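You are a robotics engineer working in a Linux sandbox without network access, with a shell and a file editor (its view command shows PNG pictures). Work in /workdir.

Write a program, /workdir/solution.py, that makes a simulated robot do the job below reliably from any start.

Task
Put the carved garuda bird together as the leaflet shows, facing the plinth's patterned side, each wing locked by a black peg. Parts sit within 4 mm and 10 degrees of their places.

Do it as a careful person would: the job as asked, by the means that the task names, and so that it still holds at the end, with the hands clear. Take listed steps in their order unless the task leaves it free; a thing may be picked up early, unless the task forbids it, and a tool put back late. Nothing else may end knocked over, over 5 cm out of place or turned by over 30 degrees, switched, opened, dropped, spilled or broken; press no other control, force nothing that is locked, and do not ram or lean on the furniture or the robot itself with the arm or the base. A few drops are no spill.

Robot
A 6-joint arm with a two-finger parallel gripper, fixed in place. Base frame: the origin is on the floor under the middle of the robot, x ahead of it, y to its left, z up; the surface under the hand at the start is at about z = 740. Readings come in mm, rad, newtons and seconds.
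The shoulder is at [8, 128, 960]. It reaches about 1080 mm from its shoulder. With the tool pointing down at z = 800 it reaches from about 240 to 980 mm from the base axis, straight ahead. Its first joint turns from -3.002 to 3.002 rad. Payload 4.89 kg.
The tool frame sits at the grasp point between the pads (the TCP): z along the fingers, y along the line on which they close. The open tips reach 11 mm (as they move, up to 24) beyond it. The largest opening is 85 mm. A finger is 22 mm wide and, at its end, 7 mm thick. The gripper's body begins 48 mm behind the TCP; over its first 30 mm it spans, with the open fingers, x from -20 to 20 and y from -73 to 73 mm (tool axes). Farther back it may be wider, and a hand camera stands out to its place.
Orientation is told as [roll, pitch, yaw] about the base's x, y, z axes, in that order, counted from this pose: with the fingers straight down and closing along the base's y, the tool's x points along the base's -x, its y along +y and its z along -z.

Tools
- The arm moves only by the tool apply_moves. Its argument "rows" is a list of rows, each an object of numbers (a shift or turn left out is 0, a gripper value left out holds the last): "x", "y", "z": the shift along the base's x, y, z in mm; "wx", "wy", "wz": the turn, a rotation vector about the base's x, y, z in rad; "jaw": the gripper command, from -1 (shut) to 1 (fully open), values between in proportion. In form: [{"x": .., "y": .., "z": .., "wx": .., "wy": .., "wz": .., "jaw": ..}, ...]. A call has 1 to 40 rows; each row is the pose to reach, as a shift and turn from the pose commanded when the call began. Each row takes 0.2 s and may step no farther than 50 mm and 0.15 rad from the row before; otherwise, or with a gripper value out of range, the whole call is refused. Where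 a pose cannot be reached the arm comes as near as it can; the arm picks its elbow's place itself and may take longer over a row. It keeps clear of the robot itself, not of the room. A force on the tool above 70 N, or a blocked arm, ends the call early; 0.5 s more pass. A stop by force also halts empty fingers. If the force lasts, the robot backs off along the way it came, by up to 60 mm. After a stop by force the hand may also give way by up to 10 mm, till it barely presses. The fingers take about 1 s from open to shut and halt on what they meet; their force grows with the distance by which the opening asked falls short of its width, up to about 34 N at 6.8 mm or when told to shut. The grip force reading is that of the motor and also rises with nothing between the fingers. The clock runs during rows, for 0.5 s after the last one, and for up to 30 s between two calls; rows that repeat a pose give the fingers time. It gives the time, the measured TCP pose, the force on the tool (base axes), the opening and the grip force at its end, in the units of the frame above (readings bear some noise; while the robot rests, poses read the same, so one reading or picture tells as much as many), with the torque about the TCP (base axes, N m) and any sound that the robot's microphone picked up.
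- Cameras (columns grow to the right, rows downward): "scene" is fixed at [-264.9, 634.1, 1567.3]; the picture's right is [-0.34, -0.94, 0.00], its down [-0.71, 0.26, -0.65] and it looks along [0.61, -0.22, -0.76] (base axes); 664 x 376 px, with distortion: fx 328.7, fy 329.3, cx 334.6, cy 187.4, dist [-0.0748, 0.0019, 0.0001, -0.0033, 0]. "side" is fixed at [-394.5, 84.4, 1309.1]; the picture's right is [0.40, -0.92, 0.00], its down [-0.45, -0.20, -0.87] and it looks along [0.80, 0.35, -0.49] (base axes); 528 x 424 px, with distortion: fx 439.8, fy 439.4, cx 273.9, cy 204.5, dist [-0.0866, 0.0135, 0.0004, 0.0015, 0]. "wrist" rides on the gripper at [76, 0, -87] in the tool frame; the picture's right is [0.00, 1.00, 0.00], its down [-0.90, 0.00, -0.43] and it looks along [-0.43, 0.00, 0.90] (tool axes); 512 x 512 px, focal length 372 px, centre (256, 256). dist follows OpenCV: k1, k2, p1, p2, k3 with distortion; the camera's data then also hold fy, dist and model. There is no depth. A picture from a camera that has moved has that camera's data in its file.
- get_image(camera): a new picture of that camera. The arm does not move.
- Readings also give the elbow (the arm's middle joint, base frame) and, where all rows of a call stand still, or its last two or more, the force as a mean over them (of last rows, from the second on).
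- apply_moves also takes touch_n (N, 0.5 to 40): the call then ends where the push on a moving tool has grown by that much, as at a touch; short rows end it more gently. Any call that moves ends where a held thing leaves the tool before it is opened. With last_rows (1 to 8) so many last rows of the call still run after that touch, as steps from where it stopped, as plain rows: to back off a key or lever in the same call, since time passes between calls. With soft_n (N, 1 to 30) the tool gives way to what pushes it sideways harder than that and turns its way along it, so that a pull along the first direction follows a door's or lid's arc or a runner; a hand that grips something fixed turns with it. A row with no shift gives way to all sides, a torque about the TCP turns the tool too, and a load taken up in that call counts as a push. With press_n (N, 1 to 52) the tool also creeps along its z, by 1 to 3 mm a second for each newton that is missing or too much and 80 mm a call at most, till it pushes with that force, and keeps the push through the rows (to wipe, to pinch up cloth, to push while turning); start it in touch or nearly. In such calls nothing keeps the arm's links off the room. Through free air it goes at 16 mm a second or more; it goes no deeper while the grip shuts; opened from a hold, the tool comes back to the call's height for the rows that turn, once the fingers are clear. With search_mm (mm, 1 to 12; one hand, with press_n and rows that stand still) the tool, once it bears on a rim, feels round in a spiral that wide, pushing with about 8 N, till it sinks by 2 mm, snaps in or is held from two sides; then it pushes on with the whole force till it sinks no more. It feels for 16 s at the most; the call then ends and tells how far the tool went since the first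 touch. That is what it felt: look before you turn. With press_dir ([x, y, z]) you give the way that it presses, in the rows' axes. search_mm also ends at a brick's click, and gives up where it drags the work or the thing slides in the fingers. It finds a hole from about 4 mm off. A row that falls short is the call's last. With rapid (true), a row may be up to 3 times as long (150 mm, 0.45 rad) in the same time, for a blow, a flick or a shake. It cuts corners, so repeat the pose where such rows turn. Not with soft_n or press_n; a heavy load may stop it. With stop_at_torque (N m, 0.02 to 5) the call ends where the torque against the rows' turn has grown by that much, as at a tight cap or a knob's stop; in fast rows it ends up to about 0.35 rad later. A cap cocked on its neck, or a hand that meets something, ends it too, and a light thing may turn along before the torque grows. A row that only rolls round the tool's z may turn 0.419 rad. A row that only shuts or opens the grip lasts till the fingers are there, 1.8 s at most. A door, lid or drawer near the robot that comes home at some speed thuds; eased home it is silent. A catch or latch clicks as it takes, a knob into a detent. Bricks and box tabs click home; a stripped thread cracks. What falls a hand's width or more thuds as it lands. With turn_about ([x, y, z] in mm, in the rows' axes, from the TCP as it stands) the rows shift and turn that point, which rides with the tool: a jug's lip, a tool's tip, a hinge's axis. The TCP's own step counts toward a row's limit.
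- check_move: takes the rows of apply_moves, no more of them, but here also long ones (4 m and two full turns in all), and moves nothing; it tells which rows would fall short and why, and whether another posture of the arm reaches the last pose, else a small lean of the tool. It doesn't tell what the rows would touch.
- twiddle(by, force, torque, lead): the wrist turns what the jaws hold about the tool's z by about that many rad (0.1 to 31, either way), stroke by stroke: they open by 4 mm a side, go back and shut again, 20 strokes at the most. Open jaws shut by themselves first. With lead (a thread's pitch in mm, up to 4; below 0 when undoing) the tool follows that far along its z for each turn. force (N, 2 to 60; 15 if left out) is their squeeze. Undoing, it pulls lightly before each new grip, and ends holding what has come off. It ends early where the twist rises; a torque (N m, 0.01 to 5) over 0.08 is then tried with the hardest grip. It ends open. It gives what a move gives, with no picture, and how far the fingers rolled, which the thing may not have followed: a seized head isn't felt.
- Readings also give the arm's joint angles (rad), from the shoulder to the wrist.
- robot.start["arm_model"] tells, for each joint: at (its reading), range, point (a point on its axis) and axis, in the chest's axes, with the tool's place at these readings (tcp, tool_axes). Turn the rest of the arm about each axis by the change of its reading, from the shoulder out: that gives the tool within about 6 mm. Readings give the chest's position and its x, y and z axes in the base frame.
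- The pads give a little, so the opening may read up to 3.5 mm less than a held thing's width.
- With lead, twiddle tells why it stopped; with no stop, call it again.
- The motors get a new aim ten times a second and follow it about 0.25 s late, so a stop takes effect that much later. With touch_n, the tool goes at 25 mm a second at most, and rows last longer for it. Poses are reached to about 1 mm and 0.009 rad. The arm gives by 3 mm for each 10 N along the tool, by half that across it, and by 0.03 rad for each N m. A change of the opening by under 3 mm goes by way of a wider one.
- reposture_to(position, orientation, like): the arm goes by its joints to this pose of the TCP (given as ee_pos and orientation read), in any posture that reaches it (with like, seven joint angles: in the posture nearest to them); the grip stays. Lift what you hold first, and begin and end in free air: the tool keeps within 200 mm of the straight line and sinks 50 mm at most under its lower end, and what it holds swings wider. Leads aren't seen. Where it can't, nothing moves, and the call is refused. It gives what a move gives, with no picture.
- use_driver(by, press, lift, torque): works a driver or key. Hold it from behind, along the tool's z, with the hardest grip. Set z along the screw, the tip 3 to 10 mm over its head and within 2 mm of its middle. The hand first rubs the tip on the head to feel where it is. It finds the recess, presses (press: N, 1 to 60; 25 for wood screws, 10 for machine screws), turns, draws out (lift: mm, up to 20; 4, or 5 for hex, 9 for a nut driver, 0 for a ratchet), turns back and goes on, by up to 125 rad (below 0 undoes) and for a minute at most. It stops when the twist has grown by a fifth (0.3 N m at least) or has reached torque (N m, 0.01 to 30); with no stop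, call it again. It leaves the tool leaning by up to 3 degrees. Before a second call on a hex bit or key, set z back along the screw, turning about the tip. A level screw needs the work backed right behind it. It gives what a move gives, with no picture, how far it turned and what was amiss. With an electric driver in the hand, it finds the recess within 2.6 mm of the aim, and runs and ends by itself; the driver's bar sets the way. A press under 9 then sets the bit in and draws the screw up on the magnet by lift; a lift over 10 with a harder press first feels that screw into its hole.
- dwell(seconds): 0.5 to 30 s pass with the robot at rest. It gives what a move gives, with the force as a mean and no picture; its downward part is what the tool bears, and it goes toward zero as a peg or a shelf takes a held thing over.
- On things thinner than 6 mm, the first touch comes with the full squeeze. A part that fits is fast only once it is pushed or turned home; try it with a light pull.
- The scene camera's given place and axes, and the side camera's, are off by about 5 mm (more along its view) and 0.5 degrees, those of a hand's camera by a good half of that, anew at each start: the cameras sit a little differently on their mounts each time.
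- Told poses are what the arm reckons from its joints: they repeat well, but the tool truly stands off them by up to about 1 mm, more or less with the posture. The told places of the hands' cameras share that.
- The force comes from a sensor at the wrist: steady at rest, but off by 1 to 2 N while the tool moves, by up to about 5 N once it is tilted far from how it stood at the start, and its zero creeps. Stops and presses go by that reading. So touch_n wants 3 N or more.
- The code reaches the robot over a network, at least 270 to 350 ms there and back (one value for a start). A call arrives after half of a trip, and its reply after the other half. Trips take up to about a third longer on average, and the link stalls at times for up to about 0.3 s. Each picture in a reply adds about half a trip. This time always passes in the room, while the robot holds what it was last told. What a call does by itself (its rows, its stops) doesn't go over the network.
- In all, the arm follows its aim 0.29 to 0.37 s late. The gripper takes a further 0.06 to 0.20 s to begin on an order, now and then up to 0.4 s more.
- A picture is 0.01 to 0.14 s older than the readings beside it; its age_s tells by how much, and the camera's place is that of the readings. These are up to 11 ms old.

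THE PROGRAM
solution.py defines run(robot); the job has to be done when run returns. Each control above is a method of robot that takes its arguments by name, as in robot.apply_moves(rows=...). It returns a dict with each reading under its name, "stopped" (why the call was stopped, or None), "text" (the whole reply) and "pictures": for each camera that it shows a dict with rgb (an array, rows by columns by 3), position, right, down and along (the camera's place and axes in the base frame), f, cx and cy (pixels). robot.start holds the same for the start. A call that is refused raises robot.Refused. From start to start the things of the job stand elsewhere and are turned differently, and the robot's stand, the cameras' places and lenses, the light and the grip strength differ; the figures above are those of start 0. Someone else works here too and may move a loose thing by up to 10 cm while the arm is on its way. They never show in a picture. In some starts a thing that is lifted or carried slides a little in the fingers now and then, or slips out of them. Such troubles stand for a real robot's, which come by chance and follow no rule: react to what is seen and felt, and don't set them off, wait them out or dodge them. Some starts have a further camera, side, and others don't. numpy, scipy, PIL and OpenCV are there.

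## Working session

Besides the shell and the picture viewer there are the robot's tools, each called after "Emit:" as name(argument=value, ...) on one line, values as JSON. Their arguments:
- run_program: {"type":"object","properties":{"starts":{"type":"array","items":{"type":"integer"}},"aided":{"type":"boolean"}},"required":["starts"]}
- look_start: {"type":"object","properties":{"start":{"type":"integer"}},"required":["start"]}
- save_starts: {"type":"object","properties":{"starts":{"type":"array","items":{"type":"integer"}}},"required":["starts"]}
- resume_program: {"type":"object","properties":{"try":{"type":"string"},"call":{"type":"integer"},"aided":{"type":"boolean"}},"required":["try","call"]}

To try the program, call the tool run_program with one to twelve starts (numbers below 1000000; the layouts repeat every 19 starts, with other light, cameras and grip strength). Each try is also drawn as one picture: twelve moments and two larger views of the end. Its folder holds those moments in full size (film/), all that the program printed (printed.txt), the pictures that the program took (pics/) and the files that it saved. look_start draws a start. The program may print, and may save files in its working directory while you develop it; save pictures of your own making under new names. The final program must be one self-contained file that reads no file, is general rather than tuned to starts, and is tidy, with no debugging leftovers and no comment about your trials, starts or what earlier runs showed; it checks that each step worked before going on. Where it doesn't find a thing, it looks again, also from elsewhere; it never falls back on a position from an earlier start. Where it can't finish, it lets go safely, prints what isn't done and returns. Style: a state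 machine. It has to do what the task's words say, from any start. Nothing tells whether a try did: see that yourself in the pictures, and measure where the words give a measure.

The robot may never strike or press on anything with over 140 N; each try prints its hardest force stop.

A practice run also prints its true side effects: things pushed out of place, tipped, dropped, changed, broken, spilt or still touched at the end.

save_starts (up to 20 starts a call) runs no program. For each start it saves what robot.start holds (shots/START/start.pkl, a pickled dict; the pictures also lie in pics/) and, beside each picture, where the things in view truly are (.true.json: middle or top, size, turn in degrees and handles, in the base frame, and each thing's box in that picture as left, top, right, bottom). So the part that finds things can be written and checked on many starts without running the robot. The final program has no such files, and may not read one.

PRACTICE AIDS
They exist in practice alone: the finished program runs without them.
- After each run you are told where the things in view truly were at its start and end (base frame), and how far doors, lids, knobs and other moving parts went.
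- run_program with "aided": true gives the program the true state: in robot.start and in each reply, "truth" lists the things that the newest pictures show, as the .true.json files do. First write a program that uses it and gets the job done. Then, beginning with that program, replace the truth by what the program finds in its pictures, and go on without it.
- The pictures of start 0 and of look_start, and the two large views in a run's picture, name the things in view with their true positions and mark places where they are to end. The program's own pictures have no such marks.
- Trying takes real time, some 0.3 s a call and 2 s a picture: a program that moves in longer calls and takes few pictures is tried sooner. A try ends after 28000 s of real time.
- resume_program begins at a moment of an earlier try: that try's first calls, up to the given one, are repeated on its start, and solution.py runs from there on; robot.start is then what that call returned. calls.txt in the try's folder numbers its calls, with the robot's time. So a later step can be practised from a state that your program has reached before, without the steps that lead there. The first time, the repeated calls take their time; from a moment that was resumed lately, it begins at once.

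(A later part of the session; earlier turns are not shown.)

```bash
cd /workdir && ls -la . src dev runs tmp shots | head -150 && cat src/a_geometry.py src/b_shapes.py src/c_parts.py src/e_kinematics.py
```

```text
.:
total 48
drwxr-xr-x  9 agent agent 4096 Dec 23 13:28 .
drwxr-xr-x 22 root  root  4096 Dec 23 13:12 ..
drwxr-xr-x  2 agent agent 4096 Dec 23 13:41 dev
drwxr-xr-x  2 agent agent 4096 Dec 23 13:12 pics
drwxr-xr-x 14 agent agent 4096 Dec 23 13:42 runs
drwxr-xr-x 21 agent agent 4096 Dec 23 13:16 shots
-rw-r--r--  1 agent agent 9024 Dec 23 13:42 solution.py
drwxr-xr-x  2 agent agent 4096 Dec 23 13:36 src
drwxr-xr-x  3 agent agent 4096 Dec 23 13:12 start0
drwxr-xr-x  2 agent agent 4096 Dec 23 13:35 tmp

dev:
total 52
drwxr-xr-x 2 agent agent 4096 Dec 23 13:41 .
drwxr-xr-x 9 agent agent 4096 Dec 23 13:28 ..
-rw-r--r-- 1 agent agent 2313 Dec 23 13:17 base0.py
-rw-r--r-- 1 agent agent 2612 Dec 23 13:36 base1.py
-rw-r--r-- 1 agent agent  790 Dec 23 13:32 cal0.py
-rw-r--r-- 1 agent agent 1429 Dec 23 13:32 cal1.py
-rw-r--r-- 1 agent agent  573 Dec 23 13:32 load0.py
-rw-r--r-- 1 agent agent  878 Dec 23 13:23 mont.py
-rw-r--r-- 1 agent agent 2843 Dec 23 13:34 pfit.py
-rw-r--r-- 1 agent agent 3391 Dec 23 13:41 pshapes.py
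-rw-r--r-- 1 agent agent 1474 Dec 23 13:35 t1.py
-rw-r--r-- 1 agent agent 2200 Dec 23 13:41 t2.py
-rw-r--r-- 1 agent agent 3426 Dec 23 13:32 vis0.py

runs:
total 56
drwxr-xr-x 14 agent agent 4096 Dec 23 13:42 .
drwxr-xr-x  9 agent agent 4096 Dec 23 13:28 ..
drwxr-xr-x  4 agent agent 4096 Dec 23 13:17 002_start4
drwxr-xr-x  4 agent agent 4096 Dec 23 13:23 003_start4
drwxr-xr-x  4 agent agent 4096 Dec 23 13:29 004_start4
drwxr-xr-x  4 agent agent 4096 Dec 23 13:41 005_start4
drwxr-xr-x  4 agent agent 4096 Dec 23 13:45 006_start1
drwxr-xr-x  4 agent agent 4096 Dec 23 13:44 006_start14
drwxr-xr-x  4 agent agent 4096 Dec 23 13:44 006_start2
drwxr-xr-x  4 agent agent 4096 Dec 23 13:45 006_start23
drwxr-xr-x  4 agent agent 4096 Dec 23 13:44 006_start36
drwxr-xr-x  4 agent agent 4096 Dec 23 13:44 006_start4
drwxr-xr-x  4 agent agent 4096 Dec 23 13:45 006_start5
drwxr-xr-x  4 agent agent 4096 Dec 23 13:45 006_start7

shots:
total 84
drwxr-xr-x 21 agent agent 4096 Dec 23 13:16 .
drwxr-xr-x  9 agent agent 4096 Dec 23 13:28 ..
drwxr-xr-x  3 agent agent 4096 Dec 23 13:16 0
drwxr-xr-x  3 agent agent 4096 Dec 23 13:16 1
drwxr-xr-x  3 agent agent 4096 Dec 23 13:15 10
drwxr-xr-x  3 agent agent 4096 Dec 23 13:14 11
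drwxr-xr-x  3 agent agent 4096 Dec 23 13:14 12
drwxr-xr-x  3 agent agent 4096 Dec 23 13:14 13
drwxr-xr-x  3 agent agent 4096 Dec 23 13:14 14
drwxr-xr-x  3 agent agent 4096 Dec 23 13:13 15
drwxr-xr-x  3 agent agent 4096 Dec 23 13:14 16
drwxr-xr-x  3 agent agent 4096 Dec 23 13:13 17
drwxr-xr-x  3 agent agent 4096 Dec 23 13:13 18
drwxr-xr-x  3 agent agent 4096 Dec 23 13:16 2
drwxr-xr-x  3 agent agent 4096 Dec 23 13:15 3
drwxr-xr-x  3 agent agent 4096 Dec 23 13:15 4
drwxr-xr-x  3 agent agent 4096 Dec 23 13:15 5
drwxr-xr-x  3 agent agent 4096 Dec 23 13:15 6
drwxr-xr-x  3 agent agent 4096 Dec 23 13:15 7
drwxr-xr-x  3 agent agent 4096 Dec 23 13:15 8
drwxr-xr-x  3 agent agent 4096 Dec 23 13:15 9

src:
total 28
drwxr-xr-x 2 agent agent 4096 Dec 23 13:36 .
drwxr-xr-x 9 agent agent 4096 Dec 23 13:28 ..
-rw-r--r-- 1 agent agent 2373 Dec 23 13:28 a_geometry.py
-rw-r--r-- 1 agent agent 6555 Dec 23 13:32 b_shapes.py
-rw-r--r-- 1 agent agent  178 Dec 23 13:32 c_parts.py
-rw-r--r-- 1 agent agent 2206 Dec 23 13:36 e_kinematics.py

tmp:
total 30780
drwxr-xr-x 2 agent agent    4096 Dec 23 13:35 .
drwxr-xr-x 9 agent agent    4096 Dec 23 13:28 ..
-rw-r--r-- 1 agent agent     278 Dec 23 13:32 delta4.pkl
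-rw-r--r-- 1 agent agent 2382033 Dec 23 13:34 fit.png
-rw-r--r-- 1 agent agent 3002854 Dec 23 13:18 leaf.png
-rw-r--r-- 1 agent agent 2021472 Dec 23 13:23 p0.png
-rw-r--r-- 1 agent agent 1557726 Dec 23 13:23 p1.png
-rw-r--r-- 1 agent agent 1737561 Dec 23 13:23 p10.png
-rw-r--r-- 1 agent agent 1187443 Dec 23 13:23 p11.png
-rw-r--r-- 1 agent agent 1299957 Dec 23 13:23 p2.png
-rw-r--r-- 1 agent agent 2140584 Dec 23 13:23 p3.png
-rw-r--r-- 1 agent agent 1496610 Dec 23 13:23 p6.png
-rw-r--r-- 1 agent agent 1051619 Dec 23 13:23 p7.png
-rw-r--r-- 1 agent agent 1435205 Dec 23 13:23 p8.png
-rw-r--r-- 1 agent agent 1182435 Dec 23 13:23 p9.png
-rw-r--r-- 1 agent agent 1524496 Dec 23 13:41 r.png
-rw-r--r-- 1 agent agent 2201836 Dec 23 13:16 sc0.png
-rw-r--r-- 1 agent agent 2198235 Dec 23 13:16 sc1.png
-rw-r--r-- 1 agent agent 2154460 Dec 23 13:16 sc2.png
-rw-r--r-- 1 agent agent  358853 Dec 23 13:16 sc3.png
-rw-r--r-- 1 agent agent 2539355 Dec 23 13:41 w.png
import itertools

import cv2
import numpy as np
from scipy import ndimage
from scipy.spatial import ConvexHull
from scipy.spatial.transform import Rotation

# ----------------------------------------------------------------------------
# Geometry. Poses are 4 x 4 matrices; lengths are in mm and angles in rad.
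# ----------------------------------------------------------------------------

EX, EY, EZ = np.eye(3)
DEG = np.pi / 180


def pose(rotation=None, position=(0, 0, 0)):
    out = np.eye(4)
    if rotation is not None:
        out[:3, :3] = rotation
    out[:3, 3] = position
    return out


def shift(x=0.0, y=0.0, z=0.0):
    return pose(None, (x, y, z))


def turn(vector, about=(0, 0, 0)):
    """The turn by a rotation vector about a point."""
    rotation = cv2.Rodrigues(np.asarray(vector, float))[0]
    return pose(rotation, about - rotation @ about)


def inverse(frame):
    return pose(frame[:3, :3].T, -frame[:3, :3].T @ frame[:3, 3])


def apply(frame, points):
    return np.asarray(points, float) @ frame[:3, :3].T + frame[:3, 3]


def unit(vectors):
    vectors = np.asarray(vectors, float)
    return vectors / np.maximum(np.linalg.norm(vectors, axis=-1, keepdims=True), 1e-12)


def length(vector):
    return float(np.linalg.norm(vector))


def wrap(angle):
    return (angle + np.pi) % (2 * np.pi) - np.pi


def turn_between(start, end):
    """The rotation vector, in base axes, that takes one pose's axes to another's."""
    return Rotation.from_matrix(end[:3, :3] @ start[:3, :3].T).as_rotvec()


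def turn_onto(source, target):
    """The shortest rotation vector that takes one direction to another."""
    axis = np.cross(source, target)
    angle = np.arctan2(length(axis), np.dot(source, target))
    if length(axis) < 1e-9:
        axis = np.cross(source, EY if abs(source[1]) < 0.9 else EX)
    return unit(axis) * angle


def blend(start, end, share):
    rotation = turn(turn_between(start, end) * share)[:3, :3] @ start[:3, :3]
    return pose(rotation, start[:3, 3] + share * (end[:3, 3] - start[:3, 3]))


def yaw_of(frame):
    return np.arctan2(frame[1, 0] - frame[0, 1], frame[0, 0] + frame[1, 1])


def tilt_of(frame):
    return np.arccos(np.clip(frame[2, 2], -1, 1))


def upright(position, yaw):
    return shift(*position) @ turn(yaw * EZ)


def heading(angle):
    return np.array([np.cos(angle), np.sin(angle), 0.0])


# ----------------------------------------------------------------------------
# Shapes: every thing is a set of coloured convex solids with holes in them.
# ----------------------------------------------------------------------------

BLUE, WOOD, BROWN, RED, GOLD, BLACK, WHITE, HOLE = range(8)


class Solid:
    """The convex hull of some points, with its faces and edges."""

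    def __init__(self, points, colour):
        points = np.unique(np.round(np.asarray(points, float), 6), axis=0)
        hull = ConvexHull(points)
        _, first, face = np.unique(np.round(hull.equations, 3) + 0.0, axis=0,
                                   return_index=True, return_inverse=True)
        face = face.ravel()
        self.colour = colour
        self.planes = hull.equations[first]
        self.vertices = points[hull.vertices]
        self.centre = (points.min(0) + points.max(0)) / 2
        self.radius = np.linalg.norm(points - self.centre, axis=1).max()
        ends, sides = [], []
        for i, (corners, neighbours) in enumerate(zip(hull.simplices, hull.neighbors)):
            for k, j in enumerate(neighbours):
                if i < j and face[i] != face[j]:
                    ends.append(points[np.delete(corners, k)])
                    sides.append((face[i], face[j]))
        self.ends, self.sides = np.array(ends), np.array(sides)

    def outline(self, eye):
        """The edges that bound the solid as seen from a point, and their outward ways."""
        front = self.planes[:, :3] @ eye + self.planes[:, 3] > 0
        ends = self.ends[front[self.sides[:, 0]] != front[self.sides[:, 1]]]
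        out = unit(np.cross(ends[:, 0] - eye, ends[:, 1] - eye))
        return ends, out * np.sign(out @ (eye - self.vertices.mean(0)))[:, None]

    def entry(self, eye, rays):
        """How far along each ray the solid begins; infinite where the ray misses it."""
        speed = rays @ self.planes[:, :3].T
        speed[np.abs(speed) < 1e-9] = 1e-9
        at = -(self.planes[:, :3] @ eye + self.planes[:, 3]) / speed
        enter = np.where(speed < 0, at, -np.inf).max(1)
        leave = np.where(speed > 0, at, np.inf).min(1)
        return np.where((enter < leave) & (enter > 0), enter, np.inf)

    def distance(self, points):
        """A lower bound of each point's distance from the solid; below 0 inside."""
        return (points @ self.planes[:, :3].T + self.planes[:, 3]).max(1)


class Hole:
    """The convex mouth of a hole in a flat face."""

    def __init__(self, rim, normal=EZ):
        self.vertices = np.asarray(rim, float)
        self.normal = np.asarray(normal, float)
        self.centre = self.vertices.mean(0)
        self.ends = np.stack([self.vertices, np.roll(self.vertices, -1, 0)], 1)

    def faces(self, eye):
        return unit(eye - self.centre) @ self.normal > 0.3


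class Shape:
    def __init__(self, solids, holes=()):
        self.solids, self.holes = list(solids), list(holes)
        self.vertices = np.vstack([solid.vertices for solid in self.solids])
        self.centre = (self.vertices.min(0) + self.vertices.max(0)) / 2
        self.radius = np.linalg.norm(self.vertices - self.centre, axis=1).max()


def ring(radius, z, x=0.0, y=0.0, radius_y=None, count=24):
    angle = np.arange(count) * 2 * np.pi / count
    return np.c_[x + radius * np.cos(angle), y + (radius_y or radius) * np.sin(angle),
                 np.full(count, z)]


def rectangle(width, depth, z, x=0.0, y=0.0):
    return np.array([(x + i * width / 2, y + j * depth / 2, z)
                     for i, j in ((-1, -1), (1, -1), (1, 1), (-1, 1))])


def block(colour, *layers, x=0.0, y=0.0):
    """A solid through rectangular layers (width, depth, z)."""
    return Solid(np.vstack([rectangle(*layer, x, y) for layer in layers]), colour)


def box(colour, xs, ys, zs):
    return Solid(list(itertools.product(xs, ys, zs)), colour)


def turned(colour, *layers):
    """A solid through round layers (radius, z)."""
    return Solid(np.vstack([ring(*layer) for layer in layers]), colour)


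def oval(colour, *layers):
    """A solid through elliptic layers (half width, half depth, z)."""
    return Solid(np.vstack([ring(a, z, radius_y=b, count=32) for a, b, z in layers]), colour)


def rod(colour, start, start_radius, end, end_radius):
    """A tapered rod with round ends."""
    ball = np.vstack([ring(np.cos(a), np.sin(a), count=10) for a in np.array([0, 40, 75]) * DEG])
    ball = apply(turn(turn_onto(EZ, unit(np.subtract(end, start)))), ball)
    return Solid(np.vstack([start - ball * start_radius, end + ball * end_radius]), colour)


def plate(colour, thickness, outline):
    """A flat solid with a convex outline in the x-z plane."""
    return Solid([(x, side * thickness / 2, z) for x, z in outline for side in (-1, 1)], colour)


class Thing:
    """A shape at a pose."""

    def __init__(self, kind, frame, shape=None):
        self.kind, self.pose = kind, frame
        self.shape = shape or SHAPES[kind]

    @property
    def centre(self):
        return apply(self.pose, self.shape.centre)

    def at(self, frame):
        return Thing(self.kind, frame, self.shape)

    def distance(self, points, within=30.0):
        """The least distance of the points from the thing, up to a limit."""
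        local = apply(inverse(self.pose), points)
        local = local[np.linalg.norm(local - self.shape.centre, axis=1) < self.shape.radius + within]
        least = within
        for solid in self.shape.solids if len(local) else ():
            near = local[np.linalg.norm(local - solid.centre, axis=1) < solid.radius + least]
            if len(near):
                least = min(least, solid.distance(near).min())
        return least


def cast(things, eye, rays):
    """For each unit ray from the eye: how far off the first solid is, and its colour."""
    depth, colour = np.full(len(rays), np.inf), np.full(len(rays), BLUE)
    for thing in things:
        origin = apply(inverse(thing.pose), eye)
        local = rays @ thing.pose[:3, :3]
        way = thing.shape.centre - origin
        if not (way @ way - (local @ way) ** 2 < thing.shape.radius ** 2).any():
            continue
        for solid in thing.shape.solids:
            way = solid.centre - origin
            near = np.flatnonzero(way @ way - (local @ way) ** 2 < solid.radius ** 2)
            if len(near):
                entry = solid.entry(origin, local[near])
                first = entry < depth[near]
                depth[near[first]], colour[near[first]] = entry[first], solid.colour
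    return depth, colour
def plinth_shape(h=11.0,s=15.0,y=4.0):
    return Shape([block(BROWN,(170,120,0),(170,120,28))],[Hole(rectangle(h,h,28,i*s,y)) for i in (-1,1)])
SHAPES={'plinth':plinth_shape()}


# ----------------------------------------------------------------------------
# The arm's kinematics.
# ----------------------------------------------------------------------------

BASE = np.array([60.0, 0.0, 960.0])
UPPER_ARM, FOREARM, WRIST_SIDE, WRIST_DROP, TOOL_LENGTH = 425.0, 392.0, 134.0, 100.0, 242.0
JOINT_LOW = np.array([-2.9, -1.6, 0.25, -1.1, 0.35, -3.02])
JOINT_HIGH = np.array([2.9, 1.9, 2.8, 4.7, 2.8, 3.02])
FLANGE = pose([[-1, 0, 0], [0, 0, 1], [0, 1, 0]], (0, TOOL_LENGTH, 0))
DOWN = pose(np.diag([-1.0, 1.0, -1.0]))
CAMERA_MOUNT = shift(76.25, 0, -86.85) @ turn(-0.445 * EY) @ turn(90 * DEG * EZ)


def arm_frames(joints):
    """The frames at the elbow, at the forearm's end, in the wrist and at the TCP."""
    elbow = shift(*BASE) @ turn(joints[0] * EZ) @ turn(joints[1] * EY) @ shift(z=UPPER_ARM)
    forearm = elbow @ turn(joints[2] * EY) @ shift(z=FOREARM) @ turn(-joints[3] * EY)
    wrist = forearm @ shift(WRIST_DROP, WRIST_SIDE) @ turn(-joints[4] * EX)
    return elbow, forearm, wrist, wrist @ turn(joints[5] * EY) @ FLANGE


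def joints_for(tool):
    """The joint angles, elbow up, that reach a pose of the tool; None if there are none."""
    wrist = tool[:3, 3] - TOOL_LENGTH * tool[:3, 2] - BASE
    radius = length(wrist[:2])
    if radius < WRIST_SIDE + 50:
        return None
    pan = np.arctan2(wrist[1], wrist[0]) - np.arcsin(WRIST_SIDE / radius)
    back = turn(-pan * EZ)
    wrist, axis = apply(back, wrist), apply(back, tool[:3, 2])
    bend, pitch = np.arccos(np.clip(axis[1], -1, 1)), np.arctan2(-axis[0], -axis[2])
    x, z = wrist[0] - WRIST_DROP * np.cos(pitch), wrist[2] + WRIST_DROP * np.sin(pitch)
    cosine = (x * x + z * z - UPPER_ARM ** 2 - FOREARM ** 2) / (2 * UPPER_ARM * FOREARM)
    if abs(cosine) > 1:
        return None
    elbow = np.arccos(cosine)
    lift = np.arctan2(x, z) - np.arctan2(FOREARM * np.sin(elbow), UPPER_ARM + FOREARM * cosine)
    rest = turn(bend * EX) @ turn(-pitch * EY) @ back @ tool @ inverse(FLANGE)
    joints = np.array([pan, lift, elbow, lift + elbow - pitch, bend,
                       np.arctan2(rest[0, 2], rest[0, 0])])
    return joints if ((joints > JOINT_LOW) & (joints < JOINT_HIGH)).all() else None
```

```bash
cd /workdir && cat dev/load0.py dev/vis0.py dev/pshapes.py dev/base1.py dev/mont.py
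```

```text
import glob,pickle,sys,json,time
sys.path.insert(0,'/workdir/dev')
for f in ('src/a_geometry.py','src/b_shapes.py','src/c_parts.py','dev/vis0.py'): exec(compile(open('/workdir/'+f).read(),f,'exec'))
from scipy.optimize import least_squares
from mont import mont
np.set_printoptions(precision=2,suppress=True,linewidth=170)
R0=np.diag([-1.,1,-1])
def toolpose(o): return pose(Rotation.from_euler('xyz',o['orientation']).as_matrix()@R0,o['ee_pos'])
a_=np.arcsin(.4305)
MOUNT=pose(np.array([[0,1,0],[-np.cos(a_),0,-np.sin(a_)],[-np.sin(a_),0,np.cos(a_)]]).T,[76.25,0,-86.85])
class View:
    def __init__(self, pic, told=None):
        self.rgb=pic['rgb'].astype(np.float32)
        R=Rotation.from_matrix(np.c_[pic['right'],pic['down'],pic['along']]).as_matrix()
        self.told=pose(R,pic['position']) if told is None else told
        self.pose=self.told.copy()
        self.f=pic['f']; self.c=np.array([pic['cx'],pic['cy']])-0.5
    @property
    def eye(self): return self.pose[:3,3]
    def project(self,P):
        q=apply(inverse(self.pose),P); return q[...,:2]/q[...,2:]*self.f+self.c
    def sample(self,uv):
        uv=uv.astype(np.float32)
        return cv2.remap(self.rgb,uv[...,0],uv[...,1],cv2.INTER_CUBIC,borderMode=cv2.BORDER_REPLICATE)
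def contour(thing,view,others=(),spacing=3.):
    eye=apply(inverse(thing.pose),view.eye)
    E,O,C=[],[],[]
    for s in thing.shape.solids:
        e,o=s.outline(eye); E.append(e);O.append(o);C.append(np.full(len(e),s.colour))
    for h in thing.shape.holes:
        if h.faces(eye):
            e=h.ends; o=unit(np.cross(e[:,0]-eye,e[:,1]-eye)); o*=np.sign(o@(eye-h.centre))[:,None]
            E.append(e);O.append(o);C.append(np.full(len(e),HOLE))
    E=apply(thing.pose,np.vstack(E));O=np.vstack(O)@thing.pose[:3,:3].T;C=np.concatenate(C)
    uv=view.project(E); L=np.linalg.norm(uv[:,1]-uv[:,0],axis=1)
    cum=np.r_[0,np.cumsum(L)]; t=np.arange(spacing/2,cum[-1],spacing); i=np.searchsorted(cum,t)-1
    a=((t-cum[i])/L[i])[:,None]
    P=E[i,0]*(1-a)+E[i,1]*a; O=O[i]; C=C[i]
    d=np.linalg.norm(P-view.eye,axis=1)
    uv=view.project(P); tang=unit(view.project(E[i,1])-view.project(E[i,0])); n=np.c_[-tang[:,1],tang[:,0]]
    n*=np.sign(((view.project(P+O*.1)-uv)*n).sum(1))[:,None]
    px=(d/view.f)[:,None]
    ths=[thing,*others]
    dep,col=cast(ths,view.eye,unit(np.vstack([P-O*px*.1,P+O*px*1.5,P-O*px*1.5])-view.eye))
    N=len(P); cin=np.where(C==HOLE,HOLE,col[2*N:]); cout=col[N:2*N]
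    ok=(dep[:N]>d-1.0)&(cin!=cout)&(cin==C)&(uv>4).all(1)&(uv<507).all(1)
    return P[ok],uv[ok],n[ok],cin[ok],cout[ok]
def search(view,uv,n,reach):
    s=np.arange(-reach-1,reach+1.01,.5)
    t=np.c_[-n[:,1],n[:,0]]
    prof=sum(view.sample(uv[:,None]+n[:,None]*s[None,:,None]+k*t[:,None]) for k in(-1,0,1))/3
    g=np.linalg.norm(prof[:,2:]-prof[:,:-2],axis=2); g=ndimage.gaussian_filter1d(g,1.0,axis=1); s=s[1:-1]
    k=np.clip((g*np.exp(-.5*(s/reach/.8)**2)).argmax(1),1,len(s)-2); r=np.arange(len(k))
    for _ in range(2): k=np.clip(k+np.where(g[r,k+1]>g[r,k],1,np.where(g[r,k-1]>g[r,k],-1,0)),1,len(s)-2)
    a,b,c=g[r,k-1],g[r,k],g[r,k+1]
    ok=(b>=a)&(b>=c)&(b>5)
    return s[k]+.25*(a-c)/np.minimum(a-2*b+c,-1e-6),ok
def measure(thing,view,reach,others=(),spacing=3.):
    P,uv,n,ci,co=contour(thing,view,others,spacing)
    if len(P)==0: return P,uv,n,ci
    s,ok=search(view,uv,n,reach)
    return P[ok],(uv+n*s[:,None])[ok],n[ok],ci[ok]
def overlay(view,things,h=256,z=2,c=None,flip=True):
    c=np.array([256,256]) if c is None else np.round(c).astype(int)
    im=cv2.getRectSubPix(view.rgb,(2*h,2*h),(c[0]-.5,c[1]-.5))
    im=np.clip(cv2.resize(im,None,fx=z,fy=z,interpolation=cv2.INTER_CUBIC),0,255).astype(np.uint8)[:,:,::-1].copy()
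    for t in things:
        P,uv,n,ci,co=contour(t,view,[o for o in things if o is not t],2.)
        for p in (uv-c+h+.5)*z-.5: cv2.circle(im,tuple(np.round(p).astype(int)),0,(0,255,0),-1)
    return im[::-1,::-1].copy() if flip else im
def vec2pose(x): return shift(*x[:3])@turn(x[3:6])
def leg(t=10.,th=14.,fr=8.,fz=17.,sr=5.2,sz=33.,r0=6.5,r1=9.5,z1=45.,r2=11.,z2=57.,r3=10.,z3=66.,dr=4.,dz=79.,dc=2.8,ty=-24.,tz=16.5,sx=9.,sy=-19.,by=13.,ta=3.,tb=1.8,t0=19.):
    S=[block(WOOD,(t,t,0),(t,t,th)),turned(GOLD,(fr,th),(fr,fz),(sr,fz+3)),turned(GOLD,(sr,fz),(sr,sz+1)),
       turned(BROWN,(r0,sz),(r1,45),(r2,57),(r3,z3)),turned(WOOD,(dr,z3),(dr,dz),(dc,81))]
    S+=[rod(GOLD,(0,0,t0),ta,(x,y,tz),tb) for x,y in((0,ty),(sx,sy),(-sx,sy),(0,by))]
    return Shape(S)
def body(a0=22.,b0=30.,a1=27.,b1=41.,a2=28.,b2=45.,a3=27.,b3=43.,a4=22.,b4=35.,px=17.,py=4.,pr=2.9,ny=-19.,nw=10.5,ty=25.,tw=15.5,td=7.5,mw=12.5,m0=33.,m1=45.,mx=27.5,fz=32.,fr=11.):
    S=[oval(WOOD,(a0,b0,0),(a1,b1,14),(a2,b2,30),(a3,b3,44),(a4,b4,56)),
       Solid(apply(shift(0,0,fz)@turn(EX*np.pi/2),np.vstack([ring(fr,38),ring(fr,43),ring(4,47)])),GOLD)]
    H=[Hole(ring(pr,56,i*px,py,count=16)) for i in(-1,1)]+[Hole(rectangle(nw,nw,56,0,ny)),Hole(rectangle(tw,td,56,0,ty))]
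    return Shape(S,H)
def neck(t=10.,th=12.,r0=12.5,z0=18.,r1=12.,r2=9.,z2=31.,r3=9.,z3=44.,u=8.,uz=54.,uc=6.):
    return Shape([block(WOOD,(t,t,0),(t,t,th)),turned(GOLD,(r0,th),(r0,z0)),turned(WOOD,(r0,z0),(r1,22),(r2,z2)),turned(WOOD,(r2,z2),(r3,z3)),block(WOOD,(u,u,z3),(u,u,uz),(uc,uc,56))])
def head(a0=10.,b0=12.,a1=14.5,b1=18.,a2=16.,b2=19.5,a3=14.,b3=17.5,a4=10.,b4=12.,sw=6.6,sl=14.6,sy=0.,k0=7.5,kz0=17.,ky=-30.,kz=16.,k1=5.5,jy=-37.5,jz=11.,j1=3.,ex=13.,ey=20.,ez=26.,fx=15.,fy=0.,fz=16.):
    S=[oval(WOOD,(a0,b0,0),(a1,b1,7),(a2,b2,16),(a3,b3,25),(a4,b4,32)),rod(GOLD,(0,-14,kz0),k0,(0,ky,kz),k1),rod(GOLD,(0,ky,kz),k1-.5,(0,jy,jz),j1)]
    S+=[rod(BROWN,(i*fx,fy,fz),2.5,(i*ex,ey,ez),1.5) for i in(-1,1)]+[rod(WHITE,(i*11,-10,21),4,(i*12,-10.5,21),4) for i in(-1,1)]
    return Shape(S,[Hole(rectangle(sw,sl,32,0,sy))])
def peg(r=2.7,tz=3.5,tr=1.,hz=32.,hr=6.,cz=43.,cr=3.):
    return Shape([turned(WOOD,(tr,0),(r,tz),(r,hz)),turned(BLACK,(hr,hz),(hr,cz),(cr,47))])
def plinth(h=11.0,s=15.0,y=4.0): return plinth_shape(h,s,y)
def body(a0=23.5,b0=32.2,a1=29.6,b1=44.,a2=30.6,b2=46.8,a3=29.,b3=43.5,a4=24.3,b4=35.6,mz=36.,my=4.,mw=12.6,lx=15.,ly=-3.,lr=4.3):
    P=np.vstack([ring(a,z,radius_y=b,count=32) for a,b,z in((a0,b0,0),(a1,b1,14),(a2,b2,30),(a3,b3,44),(a4,b4,56))]); P[:,0]=np.clip(P[:,0],-28,28)
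    S=[Solid(P,WOOD),Solid(apply(shift(0,0,32.3)@turn(EX*np.pi/2),np.vstack([ring(12,38),ring(12,43),ring(4,47)])),GOLD)]
    H=[Hole(ring(2.87,56,i*18,4,count=16)) for i in(-1,1)]+[Hole(rectangle(10.6,10.6,56,0,-20)),Hole(rectangle(16.6,7.6,56,0,26))]
    H+=[Hole(rectangle(mw,mw,28*i,my,mz)[:,[2,0,1]],i*EX) for i in(-1,1)]+[Hole(ring(lr,0,i*lx,ly,count=16),-EZ) for i in(-1,1)]
    return Shape(S,H)
head0=head
def head(u=8.6,uy=0.,sy=-.3):
    s=head0(a0=11.10,b0=15.11,a1=14.78,b1=18.66,a2=15.75,b2=20.01,a3=14.46,b3=18.17,a4=10.08,b4=13.00,sw=6.6,sl=14.6,sy=sy,k0=7.37,kz0=15.97,ky=-29.45,kz=17.,k1=5.93,jy=-36.15,jz=11.7,j1=3.77,ex=12.66,ey=18.68,ez=26.39,fx=14.00,fy=1.88,fz=15.69)
    return Shape(s.solids,s.holes+[Hole(rectangle(u,u,0,0,uy),-EZ)])
def lholder(w=220.,d=145.,x1=-75.,x2=0.,x3=75.,y1=40.,s1=11.,s3=11.,x4=-85.,x5=-25.,y4=-42.,r=3.):
    return Shape([block(WOOD,(w,d,0),(w,d,22))],[Hole(rectangle(s,s,22,x,y1)) for x,s in((x1,s1),(x2,s1),(x3,s3))]+[Hole(ring(r,22,x,y4,count=16)) for x in(x4,x5)])
def wholder(w=250.,d=150.,h=14.):
    return Shape([block(WOOD,(w,d,0),(w,d,h))])
import pickle,time
np.set_printoptions(precision=2,suppress=True,linewidth=170)
class Arm:
    def __init__(s,robot):
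        s.r=robot; s.last=robot.start; s.off=np.array([-.45,.45,0]); s.roff=turn([.0008,-.0014,-.0007]); s.aim=s.tool()
    def tool(s):
        o=s.last; return shift(*(o['ee_pos']+s.off))@s.roff@pose(Rotation.from_euler('xyz',o['orientation']).as_matrix())@DOWN
    def send(s,poses,w=None,**kw):
        for k in range(0,len(poses),40):
            rows=[dict(zip(('x','y','z','wx','wy','wz'),map(float,np.r_[T[:3,3]-s.aim[:3,3],turn_between(s.aim,T)]))) for T in poses[k:k+40]]
            if w is not None:
                for r in rows: r['jaw']=float(np.clip(w/42.5-1,-1,1))
            s.last=s.r.apply_moves(rows=rows,**kw); s.aim=poses[k:k+40][-1]
            if s.last['stopped'] or 'press_n' in kw:
                print('STOP',s.last['stopped'],[ (k,v) for k,v in s.last.items() if k not in s.r.start and 'joints allow' not in k]); s.aim=s.tool(); break
        return s.last
    def line(s,T,step=45,ease=True,**kw):
        d=length(T[:3,3]-s.aim[:3,3]); n=max(1,int(np.ceil(max(d/step,length(turn_between(s.aim,T))/.14))))
        f=[i/n for i in range(1,n+1)]
        if ease and d/n>6: f=f[:-1]+[1-3/d,1]
        return s.send([blend(s.aim,T,x) for x in f],**kw)
    def travel(s,T,z=960,**kw):
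        A=s.aim.copy();A[2,3]=max(z,A[2,3]);B=T.copy();B[2,3]=max(z,B[2,3]+4)
        s.line(A)
        qa,qb=joints_for(A),joints_for(B); n=int(np.abs(qb-qa)@[18,15,10,3,7,7.5])+1
        s.send([arm_frames(qa+(qb-qa)*i/n)[3] for i in range(1,n+1)],**kw)
        s.line(T)
    def grip(s,w): s.send([s.aim],w=w); s.pr('grip')
    def pr(s,t=''):
        o=s.last; print(t,o['clock'],s.tool()[:3,3],s.tool()[:3,3]-s.aim[:3,3],o['force'],o['wrist_torque'],o['width'],o['grip_force'],[ (k,v) for k,v in s.last.items() if k not in s.r.start and 'joints allow' not in k])
    def snap(s,name,cam='wrist',sync=True):
        o=s.r.get_image(camera=cam)
        pickle.dump(dict(o,aim=s.aim,last={k:v for k,v in s.last.items() if k!='pictures'}),open(f'{name}.pkl','wb'))
        p=o['pictures'][cam]
        if sync and cam=='wrist':
            T=pose(Rotation.from_matrix(np.c_[p['right'],p['down'],p['along']]).as_matrix(),p['position'])@inverse(CAMERA_MOUNT)
            s.aim=blend(s.aim,T,.4)
        return o
    def look(s,target,dist,az,el):
        al=np.array([np.cos(az)*np.cos(el),np.sin(az)*np.cos(el),-np.sin(el)])
        right=np.array([-np.sin(az),np.cos(az),0])
        return pose(np.c_[right,np.cross(al,right),al],np.asarray(target)-al*dist)@inverse(CAMERA_MOUNT)
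import pickle,numpy as np,cv2,glob,sys
def mont(ims,n):
    ims=list(ims)
    h=max(i.shape[0] for i in ims); w=max(i.shape[1] for i in ims)
    ims=[cv2.copyMakeBorder(i,0,h-i.shape[0],0,w-i.shape[1],0) for i in ims]
    while len(ims)%n: ims.append(ims[0]*0)
    return np.vstack([np.hstack(ims[i:i+n]) for i in range(0,len(ims),n)])
if __name__=='__main__':
    k=sys.argv[1]; h=int(sys.argv[2]); ims=[]
    for el in (88,60,33):
        for az in (0,90,180,270):
            try: im=pickle.load(open(f'runs/003_start4/p{k}_{az}_{el}.pkl','rb'))['pictures']['wrist']['rgb'][::-1,::-1,::-1]
            except Exception: im=np.zeros((512,512,3),np.uint8)
            im=cv2.resize(im[256-h:256+h,256-h:256+h],(400,400),interpolation=cv2.INTER_CUBIC)
            cv2.putText(im,f'{az} {el}',(5,20),0,.6,(0,255,0),1); ims.append(im)
    cv2.imwrite(f'tmp/p{k}.png',mont(ims,4))
```

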